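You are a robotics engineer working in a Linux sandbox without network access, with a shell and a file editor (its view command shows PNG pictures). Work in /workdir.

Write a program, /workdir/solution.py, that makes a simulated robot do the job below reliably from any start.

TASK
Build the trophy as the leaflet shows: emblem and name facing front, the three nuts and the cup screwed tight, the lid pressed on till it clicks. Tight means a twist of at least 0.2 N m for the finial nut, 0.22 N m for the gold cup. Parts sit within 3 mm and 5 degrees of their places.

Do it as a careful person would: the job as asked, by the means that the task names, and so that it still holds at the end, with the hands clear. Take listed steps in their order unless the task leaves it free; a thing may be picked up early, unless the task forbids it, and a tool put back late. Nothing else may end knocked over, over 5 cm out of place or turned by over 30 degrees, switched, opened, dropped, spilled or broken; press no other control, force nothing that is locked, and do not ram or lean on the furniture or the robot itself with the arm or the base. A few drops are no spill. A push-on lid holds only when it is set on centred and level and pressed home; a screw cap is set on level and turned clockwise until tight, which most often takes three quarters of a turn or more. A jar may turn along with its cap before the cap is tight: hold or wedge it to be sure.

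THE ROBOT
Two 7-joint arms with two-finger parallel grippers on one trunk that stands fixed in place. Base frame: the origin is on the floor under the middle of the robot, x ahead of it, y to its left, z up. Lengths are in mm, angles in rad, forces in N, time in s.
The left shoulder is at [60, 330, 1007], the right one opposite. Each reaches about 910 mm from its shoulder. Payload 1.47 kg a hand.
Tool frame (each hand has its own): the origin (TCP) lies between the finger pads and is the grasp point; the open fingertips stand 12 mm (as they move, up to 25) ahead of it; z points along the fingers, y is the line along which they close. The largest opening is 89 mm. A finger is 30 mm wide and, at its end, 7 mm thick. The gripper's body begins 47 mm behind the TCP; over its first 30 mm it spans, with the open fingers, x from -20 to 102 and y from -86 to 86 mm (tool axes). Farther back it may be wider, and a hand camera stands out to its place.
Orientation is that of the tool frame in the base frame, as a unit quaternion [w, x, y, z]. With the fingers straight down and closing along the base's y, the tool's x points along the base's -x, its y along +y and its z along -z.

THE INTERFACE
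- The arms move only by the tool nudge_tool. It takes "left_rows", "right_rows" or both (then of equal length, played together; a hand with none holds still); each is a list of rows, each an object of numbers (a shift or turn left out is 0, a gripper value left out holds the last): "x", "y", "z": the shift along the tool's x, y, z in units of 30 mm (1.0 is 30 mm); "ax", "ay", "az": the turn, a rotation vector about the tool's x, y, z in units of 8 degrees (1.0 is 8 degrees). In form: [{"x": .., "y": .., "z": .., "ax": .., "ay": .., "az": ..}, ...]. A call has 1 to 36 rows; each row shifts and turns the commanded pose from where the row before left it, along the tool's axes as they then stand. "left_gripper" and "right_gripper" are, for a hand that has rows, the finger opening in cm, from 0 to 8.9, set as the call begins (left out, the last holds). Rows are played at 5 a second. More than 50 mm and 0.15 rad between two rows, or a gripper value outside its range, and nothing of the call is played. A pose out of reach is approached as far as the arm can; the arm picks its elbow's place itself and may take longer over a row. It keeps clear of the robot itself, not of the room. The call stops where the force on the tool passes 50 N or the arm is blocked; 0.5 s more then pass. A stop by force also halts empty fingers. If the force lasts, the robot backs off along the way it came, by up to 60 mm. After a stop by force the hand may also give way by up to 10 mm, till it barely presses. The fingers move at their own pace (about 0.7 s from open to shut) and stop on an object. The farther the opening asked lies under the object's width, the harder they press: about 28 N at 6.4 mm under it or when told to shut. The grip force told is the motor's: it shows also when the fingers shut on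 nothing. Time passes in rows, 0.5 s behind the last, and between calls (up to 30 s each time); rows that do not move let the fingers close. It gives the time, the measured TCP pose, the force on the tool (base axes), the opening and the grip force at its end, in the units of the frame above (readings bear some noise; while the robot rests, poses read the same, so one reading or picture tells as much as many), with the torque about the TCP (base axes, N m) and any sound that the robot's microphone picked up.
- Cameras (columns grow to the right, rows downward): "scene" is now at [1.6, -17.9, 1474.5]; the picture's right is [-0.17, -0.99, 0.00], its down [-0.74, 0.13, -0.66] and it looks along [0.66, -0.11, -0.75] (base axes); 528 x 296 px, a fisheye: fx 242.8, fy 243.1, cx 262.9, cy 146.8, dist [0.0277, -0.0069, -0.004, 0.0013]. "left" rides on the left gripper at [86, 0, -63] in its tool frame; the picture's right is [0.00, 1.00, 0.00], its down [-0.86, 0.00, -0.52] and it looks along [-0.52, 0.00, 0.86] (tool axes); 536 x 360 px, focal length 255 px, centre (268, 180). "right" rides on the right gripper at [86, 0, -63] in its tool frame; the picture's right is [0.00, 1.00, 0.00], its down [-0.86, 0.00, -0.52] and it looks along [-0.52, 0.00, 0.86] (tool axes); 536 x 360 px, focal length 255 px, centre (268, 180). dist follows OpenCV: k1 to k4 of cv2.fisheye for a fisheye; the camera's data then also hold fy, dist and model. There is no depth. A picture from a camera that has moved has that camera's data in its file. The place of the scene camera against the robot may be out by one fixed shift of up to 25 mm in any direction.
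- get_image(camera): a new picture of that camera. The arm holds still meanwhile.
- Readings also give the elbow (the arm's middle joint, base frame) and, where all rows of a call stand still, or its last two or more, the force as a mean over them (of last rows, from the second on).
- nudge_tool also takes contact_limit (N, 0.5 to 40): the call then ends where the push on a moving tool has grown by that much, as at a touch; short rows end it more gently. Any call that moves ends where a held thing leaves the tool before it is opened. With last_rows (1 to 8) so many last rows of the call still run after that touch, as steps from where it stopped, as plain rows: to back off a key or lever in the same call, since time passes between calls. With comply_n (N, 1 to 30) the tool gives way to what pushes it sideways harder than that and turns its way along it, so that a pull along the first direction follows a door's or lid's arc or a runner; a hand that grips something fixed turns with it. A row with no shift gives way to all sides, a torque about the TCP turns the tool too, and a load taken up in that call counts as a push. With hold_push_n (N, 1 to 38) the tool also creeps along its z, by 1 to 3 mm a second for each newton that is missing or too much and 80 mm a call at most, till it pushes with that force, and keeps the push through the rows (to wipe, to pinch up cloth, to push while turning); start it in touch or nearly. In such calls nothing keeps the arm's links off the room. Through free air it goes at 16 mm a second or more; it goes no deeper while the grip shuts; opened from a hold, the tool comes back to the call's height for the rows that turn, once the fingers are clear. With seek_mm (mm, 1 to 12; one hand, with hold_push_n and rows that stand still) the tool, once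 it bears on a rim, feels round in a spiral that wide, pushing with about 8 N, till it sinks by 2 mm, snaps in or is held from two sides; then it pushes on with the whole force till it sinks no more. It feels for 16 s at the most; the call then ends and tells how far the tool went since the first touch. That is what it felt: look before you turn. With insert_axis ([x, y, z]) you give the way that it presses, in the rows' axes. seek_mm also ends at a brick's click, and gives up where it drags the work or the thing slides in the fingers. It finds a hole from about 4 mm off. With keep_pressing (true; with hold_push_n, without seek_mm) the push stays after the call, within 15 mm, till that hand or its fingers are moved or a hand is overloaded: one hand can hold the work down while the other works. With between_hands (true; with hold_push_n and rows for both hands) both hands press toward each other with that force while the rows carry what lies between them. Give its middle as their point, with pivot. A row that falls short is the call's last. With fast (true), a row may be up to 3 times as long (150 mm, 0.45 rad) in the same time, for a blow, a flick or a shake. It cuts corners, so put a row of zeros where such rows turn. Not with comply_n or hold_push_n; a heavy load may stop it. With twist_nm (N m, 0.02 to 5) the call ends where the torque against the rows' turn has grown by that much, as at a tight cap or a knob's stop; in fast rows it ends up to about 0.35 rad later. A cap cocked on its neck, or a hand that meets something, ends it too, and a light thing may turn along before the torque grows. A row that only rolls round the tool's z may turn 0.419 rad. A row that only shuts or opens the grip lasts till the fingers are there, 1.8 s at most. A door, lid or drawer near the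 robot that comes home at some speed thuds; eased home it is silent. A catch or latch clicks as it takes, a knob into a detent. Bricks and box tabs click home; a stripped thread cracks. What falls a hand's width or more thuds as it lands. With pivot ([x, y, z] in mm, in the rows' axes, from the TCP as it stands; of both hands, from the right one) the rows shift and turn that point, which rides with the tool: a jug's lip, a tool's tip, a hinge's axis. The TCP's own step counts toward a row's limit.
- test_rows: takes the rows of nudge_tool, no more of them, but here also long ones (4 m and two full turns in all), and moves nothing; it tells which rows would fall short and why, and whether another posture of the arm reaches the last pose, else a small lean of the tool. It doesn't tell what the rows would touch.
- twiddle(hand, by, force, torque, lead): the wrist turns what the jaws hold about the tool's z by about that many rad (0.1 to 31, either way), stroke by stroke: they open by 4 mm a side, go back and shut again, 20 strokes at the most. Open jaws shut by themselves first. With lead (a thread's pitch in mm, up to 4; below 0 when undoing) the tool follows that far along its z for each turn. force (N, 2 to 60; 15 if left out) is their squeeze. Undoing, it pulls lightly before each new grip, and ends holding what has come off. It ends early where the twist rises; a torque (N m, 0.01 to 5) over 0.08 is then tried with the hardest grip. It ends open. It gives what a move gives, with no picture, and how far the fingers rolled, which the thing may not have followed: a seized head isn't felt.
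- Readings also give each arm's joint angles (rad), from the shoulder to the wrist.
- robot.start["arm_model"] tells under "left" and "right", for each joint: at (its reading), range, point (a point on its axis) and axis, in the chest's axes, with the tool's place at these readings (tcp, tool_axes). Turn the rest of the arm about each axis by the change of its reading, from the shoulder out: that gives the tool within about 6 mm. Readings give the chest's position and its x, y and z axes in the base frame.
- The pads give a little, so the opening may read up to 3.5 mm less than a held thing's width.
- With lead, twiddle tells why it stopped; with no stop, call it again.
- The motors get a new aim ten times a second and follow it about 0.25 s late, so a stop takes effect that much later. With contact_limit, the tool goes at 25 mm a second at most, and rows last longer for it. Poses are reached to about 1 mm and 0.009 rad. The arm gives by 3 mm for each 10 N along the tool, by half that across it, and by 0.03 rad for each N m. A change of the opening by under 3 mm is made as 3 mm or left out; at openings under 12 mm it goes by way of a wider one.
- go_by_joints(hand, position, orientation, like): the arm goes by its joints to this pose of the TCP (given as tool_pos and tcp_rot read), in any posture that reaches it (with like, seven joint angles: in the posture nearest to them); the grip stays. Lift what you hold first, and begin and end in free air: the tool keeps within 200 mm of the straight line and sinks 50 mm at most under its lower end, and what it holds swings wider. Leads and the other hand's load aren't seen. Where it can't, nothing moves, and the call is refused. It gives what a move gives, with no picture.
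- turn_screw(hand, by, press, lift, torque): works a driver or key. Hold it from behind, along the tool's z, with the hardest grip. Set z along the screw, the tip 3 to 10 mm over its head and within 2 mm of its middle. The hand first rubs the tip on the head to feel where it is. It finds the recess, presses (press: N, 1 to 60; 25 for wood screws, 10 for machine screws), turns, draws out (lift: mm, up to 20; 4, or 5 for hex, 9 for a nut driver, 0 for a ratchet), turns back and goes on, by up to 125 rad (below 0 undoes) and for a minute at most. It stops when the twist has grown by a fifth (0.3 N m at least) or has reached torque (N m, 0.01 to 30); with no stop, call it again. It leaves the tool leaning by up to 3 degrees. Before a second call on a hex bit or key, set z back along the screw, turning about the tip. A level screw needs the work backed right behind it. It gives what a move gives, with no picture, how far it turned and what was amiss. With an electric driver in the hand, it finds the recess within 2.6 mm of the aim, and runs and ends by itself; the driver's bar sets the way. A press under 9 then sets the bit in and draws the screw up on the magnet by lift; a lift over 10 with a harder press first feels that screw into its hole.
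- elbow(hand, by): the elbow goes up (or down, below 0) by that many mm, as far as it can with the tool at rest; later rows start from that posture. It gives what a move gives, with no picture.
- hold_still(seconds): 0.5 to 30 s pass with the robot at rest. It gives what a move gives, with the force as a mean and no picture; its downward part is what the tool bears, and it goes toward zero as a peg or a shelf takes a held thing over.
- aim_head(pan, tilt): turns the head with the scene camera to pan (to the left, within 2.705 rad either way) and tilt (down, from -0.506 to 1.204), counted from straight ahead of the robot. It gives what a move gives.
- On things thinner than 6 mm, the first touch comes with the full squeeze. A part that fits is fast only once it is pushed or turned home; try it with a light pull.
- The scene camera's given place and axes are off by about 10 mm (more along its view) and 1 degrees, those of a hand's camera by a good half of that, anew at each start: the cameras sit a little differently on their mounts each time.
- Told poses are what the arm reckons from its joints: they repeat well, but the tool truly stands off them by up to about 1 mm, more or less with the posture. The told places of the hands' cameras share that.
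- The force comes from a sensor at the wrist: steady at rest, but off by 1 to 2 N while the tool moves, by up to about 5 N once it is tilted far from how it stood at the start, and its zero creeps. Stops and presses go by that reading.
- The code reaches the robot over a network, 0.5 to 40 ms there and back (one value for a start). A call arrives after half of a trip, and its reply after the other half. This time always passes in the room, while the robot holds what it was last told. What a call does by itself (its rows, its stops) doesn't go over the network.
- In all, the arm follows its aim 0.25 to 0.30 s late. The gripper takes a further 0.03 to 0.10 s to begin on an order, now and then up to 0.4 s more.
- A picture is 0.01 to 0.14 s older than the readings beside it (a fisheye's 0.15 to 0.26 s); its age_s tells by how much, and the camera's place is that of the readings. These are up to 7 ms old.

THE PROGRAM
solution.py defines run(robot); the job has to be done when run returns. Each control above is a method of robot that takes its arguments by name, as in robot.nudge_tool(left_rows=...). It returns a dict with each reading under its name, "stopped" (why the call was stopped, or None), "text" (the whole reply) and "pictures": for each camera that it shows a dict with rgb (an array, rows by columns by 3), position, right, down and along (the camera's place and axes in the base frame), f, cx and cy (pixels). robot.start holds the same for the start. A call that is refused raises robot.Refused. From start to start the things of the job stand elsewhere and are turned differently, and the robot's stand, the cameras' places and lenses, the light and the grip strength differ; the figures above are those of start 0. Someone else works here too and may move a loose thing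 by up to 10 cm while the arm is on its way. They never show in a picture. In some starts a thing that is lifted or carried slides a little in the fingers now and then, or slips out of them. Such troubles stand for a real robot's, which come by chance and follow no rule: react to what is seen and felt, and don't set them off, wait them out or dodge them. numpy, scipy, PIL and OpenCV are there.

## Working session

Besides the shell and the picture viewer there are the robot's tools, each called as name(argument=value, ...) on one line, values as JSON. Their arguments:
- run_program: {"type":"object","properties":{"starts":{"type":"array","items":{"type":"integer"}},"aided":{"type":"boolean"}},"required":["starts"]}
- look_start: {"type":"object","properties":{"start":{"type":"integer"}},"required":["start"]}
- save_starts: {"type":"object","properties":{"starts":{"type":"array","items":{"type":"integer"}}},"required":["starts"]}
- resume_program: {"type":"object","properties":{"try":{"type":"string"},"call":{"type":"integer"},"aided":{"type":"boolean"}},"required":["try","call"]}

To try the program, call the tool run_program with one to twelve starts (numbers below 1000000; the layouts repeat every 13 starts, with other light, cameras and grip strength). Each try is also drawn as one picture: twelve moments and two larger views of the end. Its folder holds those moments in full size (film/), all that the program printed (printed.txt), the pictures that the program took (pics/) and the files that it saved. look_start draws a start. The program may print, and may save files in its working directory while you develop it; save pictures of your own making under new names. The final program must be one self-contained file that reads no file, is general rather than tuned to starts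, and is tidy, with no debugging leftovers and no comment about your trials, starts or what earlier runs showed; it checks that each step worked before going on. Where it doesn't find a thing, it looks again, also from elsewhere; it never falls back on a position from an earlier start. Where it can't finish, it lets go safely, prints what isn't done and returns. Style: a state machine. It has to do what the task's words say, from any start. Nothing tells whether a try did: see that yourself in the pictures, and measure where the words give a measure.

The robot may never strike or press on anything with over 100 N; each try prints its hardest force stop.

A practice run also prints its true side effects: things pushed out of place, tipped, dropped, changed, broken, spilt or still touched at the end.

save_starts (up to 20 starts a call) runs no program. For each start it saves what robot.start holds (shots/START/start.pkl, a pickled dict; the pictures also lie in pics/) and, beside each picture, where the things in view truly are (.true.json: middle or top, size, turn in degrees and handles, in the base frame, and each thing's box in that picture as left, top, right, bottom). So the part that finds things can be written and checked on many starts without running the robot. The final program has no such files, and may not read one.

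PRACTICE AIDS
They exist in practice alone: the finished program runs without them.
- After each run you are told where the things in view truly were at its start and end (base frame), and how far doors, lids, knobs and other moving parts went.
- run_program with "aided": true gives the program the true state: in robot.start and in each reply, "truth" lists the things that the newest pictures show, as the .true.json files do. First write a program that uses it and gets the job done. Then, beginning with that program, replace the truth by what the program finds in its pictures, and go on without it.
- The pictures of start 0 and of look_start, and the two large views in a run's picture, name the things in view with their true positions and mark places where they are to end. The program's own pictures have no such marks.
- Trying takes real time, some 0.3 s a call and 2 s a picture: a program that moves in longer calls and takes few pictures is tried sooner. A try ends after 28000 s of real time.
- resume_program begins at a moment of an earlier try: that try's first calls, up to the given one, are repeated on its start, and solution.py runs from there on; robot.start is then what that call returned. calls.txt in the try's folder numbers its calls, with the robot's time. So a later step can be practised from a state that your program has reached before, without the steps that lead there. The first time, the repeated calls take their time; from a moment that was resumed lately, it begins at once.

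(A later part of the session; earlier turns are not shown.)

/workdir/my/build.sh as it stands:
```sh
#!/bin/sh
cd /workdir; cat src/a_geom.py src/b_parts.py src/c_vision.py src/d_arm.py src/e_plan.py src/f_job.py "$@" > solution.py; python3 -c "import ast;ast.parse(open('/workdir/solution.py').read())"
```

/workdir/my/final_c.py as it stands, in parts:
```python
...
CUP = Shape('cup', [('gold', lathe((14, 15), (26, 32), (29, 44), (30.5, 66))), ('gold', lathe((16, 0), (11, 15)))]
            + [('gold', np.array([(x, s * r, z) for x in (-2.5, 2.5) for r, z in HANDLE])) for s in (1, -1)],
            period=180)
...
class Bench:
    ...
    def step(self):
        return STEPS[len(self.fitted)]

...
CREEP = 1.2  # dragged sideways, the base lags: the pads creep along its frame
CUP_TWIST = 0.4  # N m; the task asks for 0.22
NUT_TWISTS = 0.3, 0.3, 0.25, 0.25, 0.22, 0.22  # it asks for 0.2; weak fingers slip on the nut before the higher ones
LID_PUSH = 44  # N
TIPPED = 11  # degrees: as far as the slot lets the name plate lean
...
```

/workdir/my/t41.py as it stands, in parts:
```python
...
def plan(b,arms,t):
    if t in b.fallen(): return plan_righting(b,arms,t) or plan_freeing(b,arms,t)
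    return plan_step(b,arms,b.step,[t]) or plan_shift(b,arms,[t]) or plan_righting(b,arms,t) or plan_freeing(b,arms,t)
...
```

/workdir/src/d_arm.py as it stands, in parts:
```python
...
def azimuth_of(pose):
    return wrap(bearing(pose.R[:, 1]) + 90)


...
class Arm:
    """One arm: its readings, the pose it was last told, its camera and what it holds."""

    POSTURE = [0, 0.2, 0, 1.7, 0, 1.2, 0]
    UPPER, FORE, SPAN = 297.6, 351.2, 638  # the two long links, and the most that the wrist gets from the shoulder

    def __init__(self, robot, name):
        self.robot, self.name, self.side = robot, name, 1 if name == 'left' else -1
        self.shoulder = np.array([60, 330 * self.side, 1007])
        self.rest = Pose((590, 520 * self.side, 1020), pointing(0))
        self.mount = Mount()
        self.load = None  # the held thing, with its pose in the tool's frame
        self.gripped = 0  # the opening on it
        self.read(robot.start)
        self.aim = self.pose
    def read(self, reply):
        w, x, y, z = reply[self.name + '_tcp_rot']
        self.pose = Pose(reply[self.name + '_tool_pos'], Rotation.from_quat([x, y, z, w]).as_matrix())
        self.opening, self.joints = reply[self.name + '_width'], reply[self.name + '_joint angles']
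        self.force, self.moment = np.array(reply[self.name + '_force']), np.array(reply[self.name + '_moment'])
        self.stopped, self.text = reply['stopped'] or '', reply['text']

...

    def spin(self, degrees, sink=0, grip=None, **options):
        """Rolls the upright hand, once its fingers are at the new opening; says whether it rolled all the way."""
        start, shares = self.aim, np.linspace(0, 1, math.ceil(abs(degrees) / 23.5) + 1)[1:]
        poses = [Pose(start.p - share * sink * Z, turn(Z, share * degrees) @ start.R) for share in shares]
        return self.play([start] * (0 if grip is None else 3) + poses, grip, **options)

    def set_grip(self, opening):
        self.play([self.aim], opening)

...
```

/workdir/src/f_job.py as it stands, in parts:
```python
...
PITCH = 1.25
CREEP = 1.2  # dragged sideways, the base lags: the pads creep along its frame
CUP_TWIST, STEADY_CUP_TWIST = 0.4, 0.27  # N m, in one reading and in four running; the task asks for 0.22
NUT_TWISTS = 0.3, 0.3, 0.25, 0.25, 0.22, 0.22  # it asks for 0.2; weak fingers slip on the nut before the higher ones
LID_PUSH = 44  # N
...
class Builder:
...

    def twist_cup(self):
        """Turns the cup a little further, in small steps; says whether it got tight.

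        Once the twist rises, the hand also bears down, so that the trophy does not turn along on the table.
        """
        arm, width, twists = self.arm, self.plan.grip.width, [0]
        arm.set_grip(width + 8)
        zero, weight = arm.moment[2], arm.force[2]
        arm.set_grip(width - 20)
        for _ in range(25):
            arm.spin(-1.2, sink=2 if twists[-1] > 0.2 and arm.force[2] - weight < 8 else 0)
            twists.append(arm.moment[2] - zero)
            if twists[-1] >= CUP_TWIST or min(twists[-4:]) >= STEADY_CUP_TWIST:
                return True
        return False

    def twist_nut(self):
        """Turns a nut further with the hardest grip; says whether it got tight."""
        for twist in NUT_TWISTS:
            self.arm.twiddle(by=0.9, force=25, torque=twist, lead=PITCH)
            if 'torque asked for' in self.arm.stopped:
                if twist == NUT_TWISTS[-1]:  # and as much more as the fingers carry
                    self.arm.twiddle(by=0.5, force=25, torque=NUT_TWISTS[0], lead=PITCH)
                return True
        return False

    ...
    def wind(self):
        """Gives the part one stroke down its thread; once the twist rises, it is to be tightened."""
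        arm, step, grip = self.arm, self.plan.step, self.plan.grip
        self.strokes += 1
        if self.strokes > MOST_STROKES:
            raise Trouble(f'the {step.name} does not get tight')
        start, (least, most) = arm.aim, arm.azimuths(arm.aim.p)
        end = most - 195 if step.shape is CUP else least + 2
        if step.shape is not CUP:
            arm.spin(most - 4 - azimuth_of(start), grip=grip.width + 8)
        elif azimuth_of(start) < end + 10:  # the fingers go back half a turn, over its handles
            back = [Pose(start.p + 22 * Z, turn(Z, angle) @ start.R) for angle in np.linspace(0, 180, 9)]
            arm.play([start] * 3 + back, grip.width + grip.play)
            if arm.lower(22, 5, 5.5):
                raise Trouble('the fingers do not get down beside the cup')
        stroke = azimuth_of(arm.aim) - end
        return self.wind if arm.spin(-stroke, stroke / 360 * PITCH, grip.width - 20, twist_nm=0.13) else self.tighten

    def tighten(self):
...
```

```bash
cd /workdir && python3 - <<'EOF'
p='src/f_job.py'; s=open(p).read()
a=s.index('    def twist_cup(self):'); b=s.index('    def twist_nut(self):')
s=s[:a]+'''    def twist_cup(self):
        """Turns the cup a little further, in small steps; says whether it got tight."""
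        arm, width = self.arm, self.plan.grip.width
        arm.set_grip(width + 8)
        zero = arm.moment[2]
        arm.set_grip(width - 20)
        for _ in range(25):
            arm.spin(-1.2)
            if arm.moment[2] - zero >= CUP_TWIST:
                return True
        return False

'''+s[b:]
s=s.replace("CUP_TWIST, STEADY_CUP_TWIST = 0.4, 0.27  # N m, in one reading and in four running; the task asks for 0.22\n",
"CUP_TWIST = 0.4  # N m; the task asks for 0.22\nCUP_PACE = 5.5  # degrees a row; the wrist stops late, and a fast one would wrench the trophy round by its tight cup\n")
old='''        stroke = azimuth_of(arm.aim) - end
        return self.wind if arm.spin(-stroke, stroke / 360 * PITCH, grip.width - 20, twist_nm=0.13) else self.tighten
'''
new='''        stroke, pace = azimuth_of(arm.aim) - end, CUP_PACE if step.shape is CUP else arm.PACE
        loose = arm.spin(-stroke, stroke / 360 * PITCH, grip.width - 20, pace, twist_nm=0.13)
        return self.wind if loose else self.tighten
'''
assert old in s; s=s.replace(old,new); open(p,'w').write(s)
p='src/d_arm.py'; s=open(p).read()
s=s.replace("def spin(self, degrees, sink=0, grip=None, **options):","def spin(self, degrees, sink=0, grip=None, pace=PACE, **options):")
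s=s.replace("math.ceil(abs(degrees) / 23.5)","math.ceil(abs(degrees) / pace)")
s=s.replace("the most that the wrist gets from the shoulder\n","the most that the wrist gets from the shoulder\n    PACE = 23.5  # degrees: the most that the wrist rolls in a row\n")
open(p,'w').write(s)
EOF
my/build.sh; awk 'length>120' solution.py; diff solution.py my/final_c.py; cd my && timeout 550 python3 fake.py 2>&1 | tail -15
```

```text
769d768
<                       [(-56, -40), (-30, 30), (-130, -88)],
797d795
<     PACE = 23.5  # degrees: the most that the wrist rolls in a row
935c933
<     def spin(self, degrees, sink=0, grip=None, pace=PACE, **options):
---
>     def spin(self, degrees, sink=0, grip=None, **options):
937c935
<         start, shares = self.aim, np.linspace(0, 1, math.ceil(abs(degrees) / pace) + 1)[1:]
---
>         start, shares = self.aim, np.linspace(0, 1, math.ceil(abs(degrees) / 23.5) + 1)[1:]
1491d1488
< CUP_PACE = 5.5  # degrees a row; the wrist stops late, and a fast one would wrench the trophy round by its tight cup
1906,1908c1903,1904
<         stroke, pace = azimuth_of(arm.aim) - end, CUP_PACE if step.shape is CUP else arm.PACE
<         loose = arm.spin(-stroke, stroke / 360 * PITCH, grip.width - 20, pace, twist_nm=0.13)
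<         return self.wind if loose else self.tighten
---
>         stroke = azimuth_of(arm.aim) - end
>         return self.wind if arm.spin(-stroke, stroke / 360 * PITCH, grip.width - 20, twist_nm=0.13) else self.tighten
0 calls 434 rows 3407 cpu 11 *nut t0; *nut t0; *ring t0; *medallion t31; *cup t31 [('check_plate', '', -65), ('check_plate', '', -25), ('park', '', -30)]
1 calls 421 rows 3335 cpu 11 *ring t0; *nut t0; *blue column t0; *cup t8 [('check_plate', '', -65), ('check_plate', '', -25), ('park', '', -30)]
2 calls 406 rows 3179 cpu 11 *ring t0; *nut t0; *cup t24 [('check_plate', '', -65), ('check_plate', '', -25), ('park', '', -30)]
3 calls 434 rows 3397 cpu 11 *nut t0; *ring t0; *nut t0; *medallion t31; *cup t31 [('check_plate', '', -65), ('check_plate', '', -25), ('park', '', -30)]
4 calls 404 rows 3211 cpu 13 *nut t0; *blue column t0; *cup t48 [('check_plate', '', -65), ('check_plate', '', -25), ('park', '', -30)]
5 calls 420 rows 3318 cpu 11 *nut t0; *ring t0; *nut t0; *cup t43 [('check_plate', '', -65), ('check_plate', '', -25), ('park', '', -30)]
6 calls 406 rows 3207 cpu 13 *nut t0; *ring t0; *cup t24 [('check_plate', '', -65), ('check_plate', '', -25), ('park', '', -30)]
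8 calls 407 rows 3248 cpu 12 *ring t0; *nut t0; *cup t15 [('check_plate', '', -65), ('check_plate', '', -25), ('park', '', -30)]
9 calls 438 rows 3485 cpu 12 *nut t0; *nut t0; *nut t31; *ring t0; *cup t24 [('check_plate', '', -65), ('check_plate', '', -25), ('park', '', -30)]
11 calls 421 rows 3377 cpu 12 *nut t0; *nut t0; *ring t0; *cup t48 [('check_plate', '', -65), ('check_plate', '', -25), ('park', '', -30)]
```

```bash
cd /workdir && cp solution.py my/final_d.py
```

```text
(no output)
```

run_program(starts=[141,142,143,144,145,146,147,148,149,150,151,152])

```text
start 141: the program ran to its end; ended at 1420 s after 728 calls; force stops 0; side effects: none; picture: runs/052_start141/film.png
truly, at the start (base frame, mm): gold ring middle [622.0, 119.0, 746.0], turned -75.0 degrees; gold ring middle [584.0, 13.0, 746.0], turned -80.0 degrees; blue column middle [755.0, 140.0, 775.0], turned -73.0 degrees; gold ring middle [623.0, 184.0, 746.0], turned -99.0 degrees; gold ring middle [699.0, 126.0, 746.0], turned -101.0 degrees; blue column middle [737.0, 204.0, 775.0], turned -103.0 degrees; gold ring middle [592.0, 297.0, 746.0], turned -87.0 degrees; gold ring middle [652.0, 270.0, 746.0], turned -81.0 degrees; green column middle [741.0, 280.0, 775.0], turned -94.0 degrees; emblem medallion middle [750.0, 343.0, 768.0], turned -76.0 degrees; name plate middle [655.0, 363.0, 763.0], turned -99.0 degrees; trophy deck middle [739.0, -240.0, 774.0], turned -88.0 degrees; cup stem middle [582.0, -331.0, 753.0], turned -90.0 degrees; green collar middle [608.0, -414.0, 745.0], turned -74.0 degrees; finial nut middle [607.0, -53.0, 753.0], turned -119.0 degrees; finial nut middle [621.0, -122.0, 753.0], turned -74.0 degrees
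truly, at the end (base frame, mm): blue column middle [606.0, -4.0, 816.0], turned -64.0 degrees; blue column middle [605.0, -104.0, 816.0], turned -116.0 degrees; name plate middle [562.0, -54.0, 786.0], turned -91.0 degrees; trophy deck middle [634.0, -55.0, 897.0], turned -91.0 degrees; cup stem middle [634.0, -55.0, 900.0], turned -60.0 degrees; finial nut middle [605.0, -104.0, 886.0], turned -154.0 degrees; finial nut middle [606.0, -3.0, 886.0], turned -62.0 degrees; finial nut middle [693.0, -54.0, 886.0], turned -63.0 degrees; gold cup middle [634.0, -55.0, 956.0], turned 121.0 degrees; cup lid middle [634.0, -55.0, 1002.0], turned -69.0 degrees; plate holder middle [655.0, 363.0, 747.0], turned -99.0 degrees; leaflet middle [910.0, 345.0, 873.0], turned -85.0 degrees
Fitted: name plate
Fitted: medallion
Fitted: lower rear ring
Fitted: lower right ring
Fitted: lower left ring
Fitted: rear green column
Fitted: right blue column
Fitted: left blue column
Fitted: upper rear ring
Fitted: upper right ring
Fitted: upper left ring
Setback: the deck is not where it was
Fitted: deck
Fitted: rear nut
Fitted: right nut
Fitted: left nut
Fitted: stem
Setback: the collar left the fingers
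Fitted: collar
Setback: the cup has stuck above its seat
Fitted: cup
Fitted: lid
The trophy is built.

start 142: the program ran to its end; ended at 1248 s after 649 calls; force stops 0; side effects: none; picture: runs/052_start142/film.png
truly, at the start (base frame, mm): gold ring middle [627.0, 113.0, 746.0], turned -122.0 degrees; gold ring middle [690.0, 105.0, 746.0], turned -75.0 degrees; blue column middle [757.0, 116.0, 775.0], turned -81.0 degrees; gold ring middle [629.0, 175.0, 746.0], turned -85.0 degrees; gold ring middle [691.0, 191.0, 746.0], turned -91.0 degrees; blue column middle [742.0, 194.0, 775.0], turned -79.0 degrees; gold ring middle [621.0, 281.0, 746.0], turned -90.0 degrees; gold ring middle [688.0, 250.0, 746.0], turned -96.0 degrees; green column middle [759.0, 286.0, 775.0], turned -91.0 degrees; emblem medallion middle [754.0, 369.0, 768.0], turned -79.0 degrees; name plate middle [616.0, 377.0, 763.0], turned -69.0 degrees; trophy deck middle [789.0, -233.0, 774.0], turned -86.0 degrees; cup stem middle [614.0, -360.0, 753.0], turned -87.0 degrees; green collar middle [619.0, -445.0, 745.0], turned -101.0 degrees; finial nut middle [642.0, -158.0, 753.0], turned -88.0 degrees; finial nut middle [639.0, -230.0, 753.0], turned -61.0 degrees
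truly, at the end (base frame, mm): blue column middle [606.0, -4.0, 816.0], turned -67.0 degrees; gold ring middle [605.0, -3.0, 775.0], turned -109.0 degrees; blue column middle [606.0, -104.0, 816.0], turned -79.0 degrees; name plate middle [562.0, -54.0, 786.0], turned -90.0 degrees; trophy deck middle [635.0, -54.0, 897.0], turned -90.0 degrees; cup stem middle [635.0, -53.0, 900.0], turned -57.0 degrees; finial nut middle [606.0, -4.0, 886.0], turned -89.0 degrees; finial nut middle [605.0, -104.0, 886.0], turned -61.0 degrees; gold cup middle [635.0, -54.0, 956.0], turned -172.0 degrees; cup lid middle [635.0, -54.0, 1001.0], turned -36.0 degrees; plate holder middle [616.0, 377.0, 747.0], turned -68.0 degrees; leaflet middle [919.0, 306.0, 873.0], turned -99.0 degrees
Fitted: name plate
Fitted: medallion
Fitted: lower rear ring
Fitted: lower right ring
Fitted: lower left ring
Fitted: rear green column
Fitted: right blue column
Fitted: left blue column
Fitted: upper rear ring
Fitted: upper right ring
Setback: the ring left the fingers
Fitted: upper left ring
Fitted: deck
Fitted: rear nut
Fitted: right nut
Fitted: left nut
Fitted: stem
Fitted: collar
Fitted: cup
Setback: the lid left the fingers
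Fitted: lid
The trophy is built.

start 143: the program ran to its end; ended at 1265 s after 644 calls; force stops 0; side effects: none; picture: runs/052_start143/film.png
truly, at the start (base frame, mm): gold ring middle [610.0, 43.0, 746.0], turned -80.0 degrees; gold ring middle [735.0, 105.0, 746.0], turned -94.0 degrees; blue column middle [805.0, 133.0, 775.0], turned -73.0 degrees; gold ring middle [643.0, 120.0, 746.0], turned -88.0 degrees; gold ring middle [604.0, 177.0, 746.0], turned -105.0 degrees; blue column middle [742.0, 160.0, 775.0], turned -92.0 degrees; gold ring middle [590.0, 259.0, 746.0], turned -96.0 degrees; gold ring middle [687.0, 255.0, 746.0], turned -69.0 degrees; green column middle [768.0, 261.0, 775.0], turned -88.0 degrees; emblem medallion middle [800.0, 346.0, 768.0], turned -120.0 degrees; name plate middle [665.0, 365.0, 763.0], turned -94.0 degrees; trophy deck middle [747.0, -228.0, 774.0], turned -83.0 degrees; cup stem middle [612.0, -295.0, 753.0], turned -101.0 degrees; green collar middle [675.0, -383.0, 745.0], turned -90.0 degrees; finial nut middle [596.0, -123.0, 753.0], turned -65.0 degrees; finial nut middle [594.0, -182.0, 753.0], turned -85.0 degrees
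truly, at the end (base frame, mm): blue column middle [607.0, -1.0, 816.0], turned -89.0 degrees; gold ring middle [606.0, -102.0, 775.0], turned -121.0 degrees; blue column middle [606.0, -102.0, 816.0], turned -121.0 degrees; name plate middle [562.0, -51.0, 786.0], turned -91.0 degrees; trophy deck middle [636.0, -52.0, 897.0], turned -91.0 degrees; cup stem middle [635.0, -52.0, 900.0], turned -72.0 degrees; finial nut middle [605.0, -102.0, 886.0], turned -100.0 degrees; finial nut middle [607.0, -1.0, 886.0], turned -87.0 degrees; finial nut middle [693.0, -53.0, 886.0], turned -100.0 degrees; gold cup middle [636.0, -52.0, 956.0], turned -69.0 degrees; cup lid middle [636.0, -52.0, 1002.0], turned -89.0 degrees; plate holder middle [666.0, 365.0, 747.0], turned -95.0 degrees
Fitted: name plate
Fitted: medallion
Fitted: lower rear ring
Fitted: lower right ring
Fitted: lower left ring
Fitted: rear green column
Fitted: right blue column
Fitted: left blue column
Fitted: upper rear ring
Fitted: upper right ring
Fitted: upper left ring
Fitted: deck
Fitted: rear nut
Fitted: right nut
Fitted: left nut
Fitted: stem
Fitted: collar
Setback: the cup has stuck above its seat
Fitted: cup
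Fitted: lid
The trophy is built.

start 144: the program ran to its end; ended at 1413 s after 734 calls; force stops 0; side effects: none; picture: runs/052_start144/film.png
truly, at the start (base frame, mm): gold ring middle [595.0, 76.0, 746.0], turned -82.0 degrees; gold ring middle [696.0, 102.0, 746.0], turned -84.0 degrees; blue column middle [620.0, 10.0, 775.0], turned -75.0 degrees; gold ring middle [589.0, 183.0, 746.0], turned -119.0 degrees; gold ring middle [746.0, 229.0, 746.0], turned -105.0 degrees; blue column middle [754.0, 152.0, 775.0], turned -66.0 degrees; gold ring middle [659.0, 322.0, 746.0], turned -79.0 degrees; gold ring middle [686.0, 212.0, 746.0], turned -99.0 degrees; green column middle [773.0, 288.0, 775.0], turned -99.0 degrees; emblem medallion middle [746.0, 370.0, 768.0], turned -83.0 degrees; name plate middle [631.0, 416.0, 763.0], turned -71.0 degrees; trophy deck middle [743.0, -234.0, 774.0], turned -100.0 degrees; cup stem middle [607.0, -342.0, 753.0], turned -104.0 degrees; green collar middle [587.0, -443.0, 745.0], turned -92.0 degrees; finial nut middle [613.0, -156.0, 753.0], turned -103.0 degrees; finial nut middle [605.0, -222.0, 753.0], turned -85.0 degrees
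truly, at the end (base frame, mm): gold ring middle [605.0, -3.0, 775.0], turned -64.0 degrees; gold ring middle [692.0, -52.0, 857.0], turned -104.0 degrees; blue column middle [605.0, -103.0, 816.0], turned 81.0 degrees; gold ring middle [691.0, -52.0, 775.0], turned -148.0 degrees; gold ring middle [604.0, -2.0, 857.0], turned -121.0 degrees; blue column middle [604.0, -2.0, 816.0], turned -39.0 degrees; gold ring middle [604.0, -103.0, 857.0], turned -89.0 degrees; gold ring middle [605.0, -102.0, 775.0], turned -108.0 degrees; emblem medallion middle [634.0, -52.0, 797.0], turned -90.0 degrees; name plate middle [561.0, -53.0, 786.0], turned -89.0 degrees; trophy deck middle [633.0, -52.0, 897.0], turned -90.0 degrees; cup stem middle [633.0, -52.0, 900.0], turned -76.0 degrees; finial nut middle [604.0, -2.0, 886.0], turned -103.0 degrees; finial nut middle [692.0, -52.0, 886.0], turned -103.0 degrees; finial nut middle [605.0, -103.0, 886.0], turned -124.0 degrees; gold cup middle [633.0, -52.0, 956.0], turned 9.0 degrees
Fitted: name plate
Fitted: medallion
Setback: the ring left the fingers
Fitted: lower rear ring
Fitted: lower right ring
Fitted: lower left ring
Fitted: rear green column
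Setback: the blue column left the fingers
Setback: it found no way there; nothing moved
Fitted: right blue column
Fitted: left blue column
Setback: the ring left the fingers
Fitted: upper rear ring
Fitted: upper right ring
Fitted: upper left ring
Fitted: deck
Fitted: rear nut
Fitted: right nut
Fitted: left nut
Fitted: stem
Fitted: collar
Fitted: cup
Fitted: lid
The trophy is built.

start 145: the program ran to its end; ended at 1253 s after 631 calls; force stops 0; side effects: none; picture: runs/052_start145/film.png
truly, at the start (base frame, mm): gold ring middle [607.0, 58.0, 746.0], turned -99.0 degrees; gold ring middle [632.0, 125.0, 746.0], turned -81.0 degrees; blue column middle [750.0, 144.0, 775.0], turned -92.0 degrees; gold ring middle [695.0, 102.0, 746.0], turned -113.0 degrees; gold ring middle [638.0, 198.0, 746.0], turned -92.0 degrees; blue column middle [756.0, 192.0, 775.0], turned -90.0 degrees; gold ring middle [582.0, 211.0, 746.0], turned -93.0 degrees; gold ring middle [617.0, 285.0, 746.0], turned -78.0 degrees; green column middle [758.0, 262.0, 775.0], turned -78.0 degrees; emblem medallion middle [721.0, 357.0, 768.0], turned -88.0 degrees; name plate middle [655.0, 387.0, 763.0], turned -99.0 degrees; trophy deck middle [763.0, -230.0, 774.0], turned -101.0 degrees; cup stem middle [624.0, -361.0, 753.0], turned -79.0 degrees; green collar middle [648.0, -439.0, 745.0], turned -123.0 degrees; finial nut middle [627.0, -166.0, 753.0], turned -117.0 degrees; finial nut middle [592.0, -228.0, 753.0], turned -124.0 degrees
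truly, at the end (base frame, mm): blue column middle [607.0, 0.0, 816.0], turned -65.0 degrees; blue column middle [605.0, -101.0, 816.0], turned 166.0 degrees; name plate middle [561.0, -50.0, 786.0], turned -91.0 degrees; trophy deck middle [634.0, -51.0, 897.0], turned -90.0 degrees; cup stem middle [635.0, -51.0, 900.0], turned -50.0 degrees; finial nut middle [606.0, 0.0, 886.0], turned -115.0 degrees; finial nut middle [693.0, -51.0, 886.0], turned -90.0 degrees; finial nut middle [605.0, -101.0, 886.0], turned -67.0 degrees; gold cup middle [634.0, -51.0, 956.0], turned -60.0 degrees; cup lid middle [634.0, -51.0, 1002.0], turned -54.0 degrees; plate holder middle [655.0, 387.0, 747.0], turned -99.0 degrees; leaflet middle [940.0, 347.0, 873.0], turned -78.0 degrees
Fitted: name plate
Fitted: medallion
Fitted: lower rear ring
Fitted: lower right ring
Fitted: lower left ring
Fitted: rear green column
Fitted: right blue column
Fitted: left blue column
Fitted: upper rear ring
Fitted: upper right ring
Fitted: upper left ring
Fitted: deck
Fitted: rear nut
Fitted: right nut
Fitted: left nut
Fitted: stem
Fitted: collar
Setback: the cup has stuck above its seat
Fitted: cup
Fitted: lid
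The trophy is built.

start 146: the program ran to its end; ended at 1719 s after 877 calls; force stops 1, the hardest at 50 N; side effects: none; picture: runs/052_start146/film.png
truly, at the start (base frame, mm): gold ring middle [607.0, 40.0, 746.0], turned -103.0 degrees; gold ring middle [659.0, 108.0, 746.0], turned -112.0 degrees; blue column middle [743.0, 123.0, 775.0], turned -110.0 degrees; gold ring middle [599.0, 121.0, 746.0], turned -98.0 degrees; gold ring middle [608.0, 197.0, 746.0], turned -74.0 degrees; blue column middle [805.0, 119.0, 775.0], turned -118.0 degrees; gold ring middle [614.0, 253.0, 746.0], turned -86.0 degrees; gold ring middle [669.0, 307.0, 746.0], turned -92.0 degrees; green column middle [765.0, 215.0, 775.0], turned -56.0 degrees; emblem medallion middle [782.0, 301.0, 768.0], turned -111.0 degrees; name plate middle [631.0, 409.0, 763.0], turned -68.0 degrees; trophy deck middle [746.0, -222.0, 774.0], turned -88.0 degrees; cup stem middle [624.0, -313.0, 753.0], turned -99.0 degrees; green collar middle [743.0, -349.0, 745.0], turned -113.0 degrees; finial nut middle [603.0, -39.0, 753.0], turned -120.0 degrees; finial nut middle [597.0, -145.0, 753.0], turned -74.0 degrees
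truly, at the end (base frame, mm): blue column middle [607.0, -104.0, 816.0], turned -140.0 degrees; blue column middle [606.0, -3.0, 816.0], turned -134.0 degrees; name plate middle [562.0, -54.0, 786.0], turned -90.0 degrees; trophy deck middle [636.0, -53.0, 897.0], turned -90.0 degrees; cup stem middle [636.0, -52.0, 900.0], turned -69.0 degrees; finial nut middle [606.0, -3.0, 886.0], turned -137.0 degrees; finial nut middle [606.0, -104.0, 886.0], turned -58.0 degrees; finial nut middle [693.0, -53.0, 886.0], turned -121.0 degrees; gold cup middle [636.0, -53.0, 956.0], turned 124.0 degrees; cup lid middle [636.0, -53.0, 1002.0], turned -46.0 degrees; plate holder middle [632.0, 410.0, 747.0], turned -68.0 degrees
Fitted: name plate
Setback: the medallion left the fingers
Fitted: medallion
Fitted: lower rear ring
Fitted: lower right ring
Fitted: lower left ring
Fitted: rear green column
Fitted: right blue column
Fitted: left blue column
Setback: the ring left the fingers
Fitted: upper rear ring
Fitted: upper right ring
Fitted: upper left ring
Fitted: deck
Fitted: rear nut
Fitted: right nut
Fitted: left nut
Fitted: stem
Fitted: collar
Setback: the cup has stuck above its seat
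Setback: the cup has stuck above its seat
Fitted: cup
Fitted: lid
The trophy is built.

start 147: the program ran to its end; ended at 1386 s after 688 calls; force stops 0; side effects: none; picture: runs/052_start147/film.png
truly, at the start (base frame, mm): gold ring middle [629.0, 107.0, 746.0], turned -119.0 degrees; gold ring middle [686.0, 92.0, 746.0], turned -92.0 degrees; blue column middle [622.0, 36.0, 775.0], turned -80.0 degrees; gold ring middle [588.0, 180.0, 746.0], turned -81.0 degrees; gold ring middle [710.0, 180.0, 746.0], turned -83.0 degrees; blue column middle [742.0, 107.0, 775.0], turned -104.0 degrees; gold ring middle [582.0, 265.0, 746.0], turned -91.0 degrees; gold ring middle [744.0, 294.0, 746.0], turned -121.0 degrees; green column middle [761.0, 201.0, 775.0], turned -77.0 degrees; emblem medallion middle [746.0, 365.0, 768.0], turned -71.0 degrees; name plate middle [652.0, 353.0, 763.0], turned -89.0 degrees; trophy deck middle [741.0, -231.0, 774.0], turned -98.0 degrees; cup stem middle [610.0, -336.0, 753.0], turned -75.0 degrees; green collar middle [630.0, -454.0, 745.0], turned -88.0 degrees; finial nut middle [589.0, -143.0, 753.0], turned -79.0 degrees; finial nut middle [608.0, -204.0, 753.0], turned -107.0 degrees
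truly, at the end (base frame, mm): blue column middle [608.0, -3.0, 816.0], turned -86.0 degrees; blue column middle [606.0, -103.0, 816.0], turned -132.0 degrees; name plate middle [563.0, -52.0, 786.0], turned -90.0 degrees; trophy deck middle [636.0, -53.0, 897.0], turned -90.0 degrees; cup stem middle [636.0, -53.0, 900.0], turned -45.0 degrees; finial nut middle [607.0, -103.0, 886.0], turned -78.0 degrees; finial nut middle [607.0, -3.0, 886.0], turned 115.0 degrees; finial nut middle [694.0, -53.0, 886.0], turned -59.0 degrees; gold cup middle [636.0, -53.0, 956.0], turned 121.0 degrees; cup lid middle [636.0, -53.0, 1002.0], turned -57.0 degrees; plate holder middle [651.0, 353.0, 747.0], turned -88.0 degrees; leaflet middle [895.0, 317.0, 873.0], turned -91.0 degrees
Setback: the name plate is not where it was
Fitted: name plate
Fitted: medallion
Fitted: lower rear ring
Fitted: lower right ring
Fitted: lower left ring
Fitted: rear green column
Fitted: right blue column
Fitted: left blue column
Fitted: upper rear ring
Fitted: upper right ring
Fitted: upper left ring
Fitted: deck
Fitted: rear nut
Fitted: right nut
Fitted: left nut
Fitted: stem
Fitted: collar
Setback: the cup has stuck above its seat
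Fitted: cup
Fitted: lid
The trophy is built.

start 148: the program ran to its end; ended at 1443 s after 741 calls; force stops 0; side effects: none; picture: runs/052_start148/film.png
truly, at the start (base frame, mm): gold ring middle [603.0, 39.0, 746.0], turned -82.0 degrees; gold ring middle [629.0, 107.0, 746.0], turned -109.0 degrees; blue column middle [734.0, 136.0, 775.0], turned -103.0 degrees; gold ring middle [604.0, 183.0, 746.0], turned -89.0 degrees; gold ring middle [672.0, 173.0, 746.0], turned -83.0 degrees; blue column middle [745.0, 195.0, 775.0], turned -102.0 degrees; gold ring middle [616.0, 294.0, 746.0], turned -82.0 degrees; gold ring middle [614.0, 239.0, 746.0], turned -91.0 degrees; green column middle [739.0, 284.0, 775.0], turned -100.0 degrees; emblem medallion middle [698.0, 376.0, 768.0], turned -84.0 degrees; name plate middle [609.0, 385.0, 763.0], turned -110.0 degrees; trophy deck middle [782.0, -225.0, 774.0], turned -83.0 degrees; cup stem middle [628.0, -327.0, 753.0], turned -106.0 degrees; green collar middle [607.0, -445.0, 745.0], turned -96.0 degrees; finial nut middle [598.0, -131.0, 753.0], turned -113.0 degrees; finial nut middle [652.0, -179.0, 753.0], turned -93.0 degrees
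truly, at the end (base frame, mm): blue column middle [608.0, -103.0, 816.0], turned -88.0 degrees; gold ring middle [608.0, -3.0, 775.0], turned -42.0 degrees; blue column middle [608.0, -3.0, 816.0], turned -87.0 degrees; name plate middle [564.0, -52.0, 786.0], turned -90.0 degrees; trophy deck middle [637.0, -54.0, 897.0], turned -90.0 degrees; cup stem middle [638.0, -54.0, 900.0], turned -77.0 degrees; finial nut middle [608.0, -103.0, 886.0], turned -126.0 degrees; finial nut middle [608.0, -2.0, 886.0], turned -99.0 degrees; gold cup middle [637.0, -54.0, 956.0], turned 108.0 degrees; cup lid middle [637.0, -54.0, 1002.0], turned -23.0 degrees; plate holder middle [610.0, 385.0, 747.0], turned -111.0 degrees; leaflet middle [924.0, 329.0, 873.0], turned -99.0 degrees
Fitted: name plate
Fitted: medallion
Fitted: lower rear ring
Fitted: lower right ring
Fitted: lower left ring
Fitted: rear green column
Fitted: right blue column
Fitted: left blue column
Fitted: upper rear ring
Fitted: upper right ring
Fitted: upper left ring
Fitted: deck
Fitted: rear nut
Fitted: right nut
Fitted: left nut
Fitted: stem
Fitted: collar
Setback: it found no way there; nothing moved
Setback: the cup has stuck above its seat
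Fitted: cup
Setback: the fingers missed the lid
Fitted: lid
The trophy is built.

start 149: the program ran to its end; ended at 1381 s after 685 calls; force stops 0; side effects: none; picture: runs/052_start149/film.png
truly, at the start (base frame, mm): gold ring middle [603.0, 119.0, 746.0], turned -94.0 degrees; gold ring middle [581.0, 41.0, 746.0], turned -86.0 degrees; blue column middle [752.0, 128.0, 775.0], turned -76.0 degrees; gold ring middle [618.0, 195.0, 746.0], turned -92.0 degrees; gold ring middle [682.0, 200.0, 746.0], turned -111.0 degrees; blue column middle [742.0, 202.0, 775.0], turned -79.0 degrees; gold ring middle [594.0, 271.0, 746.0], turned -87.0 degrees; gold ring middle [725.0, 310.0, 746.0], turned -69.0 degrees; green column middle [753.0, 251.0, 775.0], turned -87.0 degrees; emblem medallion middle [736.0, 372.0, 768.0], turned -99.0 degrees; name plate middle [650.0, 392.0, 763.0], turned -70.0 degrees; trophy deck middle [871.0, -214.0, 774.0], turned -87.0 degrees; cup stem middle [728.0, -258.0, 753.0], turned -85.0 degrees; green collar middle [605.0, -339.0, 745.0], turned -85.0 degrees; finial nut middle [719.0, -174.0, 753.0], turned -55.0 degrees; finial nut middle [588.0, -155.0, 753.0], turned -65.0 degrees
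truly, at the end (base frame, mm): blue column middle [605.0, -101.0, 816.0], turned -89.0 degrees; blue column middle [606.0, -1.0, 816.0], turned -50.0 degrees; name plate middle [561.0, -50.0, 786.0], turned -90.0 degrees; trophy deck middle [634.0, -51.0, 897.0], turned -90.0 degrees; cup stem middle [634.0, -51.0, 900.0], turned -55.0 degrees; finial nut middle [605.0, -1.0, 886.0], turned 157.0 degrees; finial nut middle [692.0, -51.0, 886.0], turned -68.0 degrees; finial nut middle [605.0, -101.0, 886.0], turned 125.0 degrees; gold cup middle [634.0, -51.0, 956.0], turned 115.0 degrees; cup lid middle [634.0, -51.0, 1002.0], turned -76.0 degrees; plate holder middle [650.0, 392.0, 747.0], turned -69.0 degrees; leaflet middle [906.0, 324.0, 873.0], turned -94.0 degrees
Fitted: name plate
Fitted: medallion
Fitted: lower rear ring
Setback: the ring left the fingers
Fitted: lower right ring
Fitted: lower left ring
Fitted: rear green column
Fitted: right blue column
Fitted: left blue column
Fitted: upper rear ring
Setback: the ring left the fingers
Fitted: upper right ring
Fitted: upper left ring
Fitted: deck
Fitted: rear nut
Fitted: right nut
Fitted: left nut
Fitted: stem
Fitted: collar
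Setback: the cup has stuck above its seat
Fitted: cup
Fitted: lid
The trophy is built.

start 150: the program ran to its end; ended at 1586 s after 766 calls; force stops 0; side effects: none; picture: runs/052_start150/film.png
truly, at the start (base frame, mm): gold ring middle [616.0, 108.0, 746.0], turned -76.0 degrees; gold ring middle [729.0, 113.0, 746.0], turned -81.0 degrees; blue column middle [781.0, 101.0, 775.0], turned -107.0 degrees; gold ring middle [615.0, 192.0, 746.0], turned -88.0 degrees; gold ring middle [684.0, 172.0, 746.0], turned -100.0 degrees; blue column middle [756.0, 182.0, 775.0], turned -78.0 degrees; gold ring middle [669.0, 325.0, 746.0], turned -91.0 degrees; gold ring middle [589.0, 262.0, 746.0], turned -100.0 degrees; green column middle [750.0, 249.0, 775.0], turned -122.0 degrees; emblem medallion middle [694.0, 384.0, 768.0], turned -72.0 degrees; name plate middle [603.0, 384.0, 763.0], turned -90.0 degrees; trophy deck middle [747.0, -217.0, 774.0], turned -83.0 degrees; cup stem middle [618.0, -358.0, 753.0], turned -65.0 degrees; green collar middle [688.0, -347.0, 745.0], turned -105.0 degrees; finial nut middle [615.0, -74.0, 753.0], turned -100.0 degrees; finial nut middle [591.0, -186.0, 753.0], turned -96.0 degrees
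truly, at the end (base frame, mm): blue column middle [607.0, -5.0, 816.0], turned -94.0 degrees; blue column middle [606.0, -106.0, 816.0], turned -92.0 degrees; name plate middle [563.0, -56.0, 786.0], turned -90.0 degrees; trophy deck middle [636.0, -55.0, 897.0], turned -90.0 degrees; cup stem middle [635.0, -55.0, 900.0], turned -30.0 degrees; finial nut middle [606.0, -5.0, 886.0], turned 93.0 degrees; finial nut middle [693.0, -55.0, 886.0], turned -88.0 degrees; finial nut middle [606.0, -106.0, 886.0], turned -70.0 degrees; gold cup middle [636.0, -55.0, 956.0], turned 111.0 degrees; cup lid middle [636.0, -55.0, 1002.0], turned -30.0 degrees; plate holder middle [603.0, 384.0, 747.0], turned -90.0 degrees
Fitted: name plate
Fitted: medallion
Fitted: lower rear ring
Fitted: lower right ring
Fitted: lower left ring
Fitted: rear green column
Fitted: right blue column
Fitted: left blue column
Fitted: upper rear ring
Fitted: upper right ring
Fitted: upper left ring
Fitted: deck
Fitted: rear nut
Fitted: right nut
Fitted: left nut
Fitted: stem
Fitted: collar
Setback: the cup has stuck above its seat
Setback: the cup has stuck above its seat
Fitted: cup
Fitted: lid
The trophy is built.

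start 151: the program ran to its end; ended at 1211 s after 614 calls; force stops 0; side effects: none; picture: runs/052_start151/film.png
truly, at the start (base frame, mm): gold ring middle [601.0, 46.0, 746.0], turned -122.0 degrees; gold ring middle [634.0, 126.0, 746.0], turned -115.0 degrees; blue column middle [735.0, 103.0, 775.0], turned -57.0 degrees; gold ring middle [606.0, 191.0, 746.0], turned -97.0 degrees; gold ring middle [702.0, 193.0, 746.0], turned -101.0 degrees; blue column middle [751.0, 205.0, 775.0], turned -89.0 degrees; gold ring middle [609.0, 274.0, 746.0], turned -78.0 degrees; gold ring middle [692.0, 254.0, 746.0], turned -61.0 degrees; green column middle [745.0, 270.0, 775.0], turned -96.0 degrees; emblem medallion middle [690.0, 351.0, 768.0], turned -94.0 degrees; name plate middle [631.0, 372.0, 763.0], turned -94.0 degrees; trophy deck middle [754.0, -236.0, 774.0], turned -90.0 degrees; cup stem middle [589.0, -347.0, 753.0], turned -90.0 degrees; finial nut middle [597.0, -34.0, 753.0], turned -94.0 degrees; finial nut middle [600.0, -203.0, 753.0], turned -75.0 degrees; finial nut middle [595.0, -285.0, 753.0], turned -75.0 degrees
truly, at the end (base frame, mm): blue column middle [605.0, -106.0, 816.0], turned -58.0 degrees; blue column middle [606.0, -5.0, 816.0], turned -90.0 degrees; name plate middle [561.0, -55.0, 786.0], turned -90.0 degrees; trophy deck middle [634.0, -55.0, 897.0], turned -90.0 degrees; cup stem middle [634.0, -55.0, 900.0], turned -60.0 degrees; finial nut middle [605.0, -106.0, 886.0], turned -106.0 degrees; finial nut middle [605.0, -5.0, 886.0], turned -178.0 degrees; finial nut middle [692.0, -56.0, 886.0], turned -58.0 degrees; gold cup middle [634.0, -55.0, 956.0], turned -174.0 degrees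; cup lid middle [634.0, -55.0, 1001.0], turned -65.0 degrees; plate holder middle [631.0, 372.0, 747.0], turned -94.0 degrees; leaflet middle [928.0, 348.0, 873.0], turned -102.0 degrees
Fitted: name plate
Fitted: medallion
Fitted: lower rear ring
Fitted: lower right ring
Fitted: lower left ring
Fitted: rear green column
Fitted: right blue column
Fitted: left blue column
Fitted: upper rear ring
Fitted: upper right ring
Fitted: upper left ring
Fitted: deck
Fitted: rear nut
Fitted: right nut
Fitted: left nut
Fitted: stem
Fitted: collar
Setback: the cup has stuck above its seat
Fitted: cup
Fitted: lid
The trophy is built.

start 152: the program ran to its end; ended at 1560 s after 757 calls; force stops 0; side effects: none; picture: runs/052_start152/film.png
truly, at the start (base frame, mm): gold ring middle [596.0, 19.0, 746.0], turned -80.0 degrees; gold ring middle [605.0, 101.0, 746.0], turned -59.0 degrees; blue column middle [746.0, 110.0, 775.0], turned -111.0 degrees; gold ring middle [601.0, 164.0, 746.0], turned -108.0 degrees; gold ring middle [703.0, 171.0, 746.0], turned -93.0 degrees; blue column middle [758.0, 174.0, 775.0], turned -113.0 degrees; gold ring middle [606.0, 300.0, 746.0], turned -95.0 degrees; gold ring middle [658.0, 235.0, 746.0], turned -66.0 degrees; green column middle [762.0, 300.0, 775.0], turned -83.0 degrees; emblem medallion middle [678.0, 323.0, 768.0], turned -93.0 degrees; name plate middle [607.0, 396.0, 763.0], turned -104.0 degrees; trophy deck middle [787.0, -233.0, 774.0], turned -99.0 degrees; cup stem middle [579.0, -224.0, 753.0], turned -84.0 degrees; green collar middle [652.0, -276.0, 745.0], turned -99.0 degrees; finial nut middle [609.0, -42.0, 753.0], turned -117.0 degrees; finial nut middle [645.0, -163.0,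 753.0], turned -75.0 degrees
truly, at the end (base frame, mm): blue column middle [606.0, -103.0, 816.0], turned -97.0 degrees; blue column middle [606.0, -2.0, 816.0], turned -98.0 degrees; name plate middle [562.0, -53.0, 786.0], turned -90.0 degrees; trophy deck middle [634.0, -53.0, 897.0], turned -90.0 degrees; cup stem middle [635.0, -53.0, 900.0], turned -70.0 degrees; finial nut middle [606.0, -3.0, 886.0], turned -136.0 degrees; finial nut middle [693.0, -54.0, 886.0], turned -58.0 degrees; finial nut middle [606.0, -104.0, 886.0], turned -133.0 degrees; gold cup middle [634.0, -53.0, 956.0], turned -57.0 degrees; cup lid middle [634.0, -53.0, 1002.0], turned -70.0 degrees; plate holder middle [608.0, 396.0, 747.0], turned -105.0 degrees
Fitted: name plate
Fitted: medallion
Fitted: lower rear ring
Fitted: lower right ring
Fitted: lower left ring
Fitted: rear green column
Fitted: right blue column
Fitted: left blue column
Setback: the left arm did not get where it was sent: out of reach
Fitted: upper rear ring
Fitted: upper right ring
Fitted: upper left ring
Fitted: deck
Fitted: rear nut
Fitted: right nut
Fitted: left nut
Fitted: stem
Fitted: collar
Setback: the cup has stuck above its seat
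Fitted: cup
Fitted: lid
The trophy is built.
```

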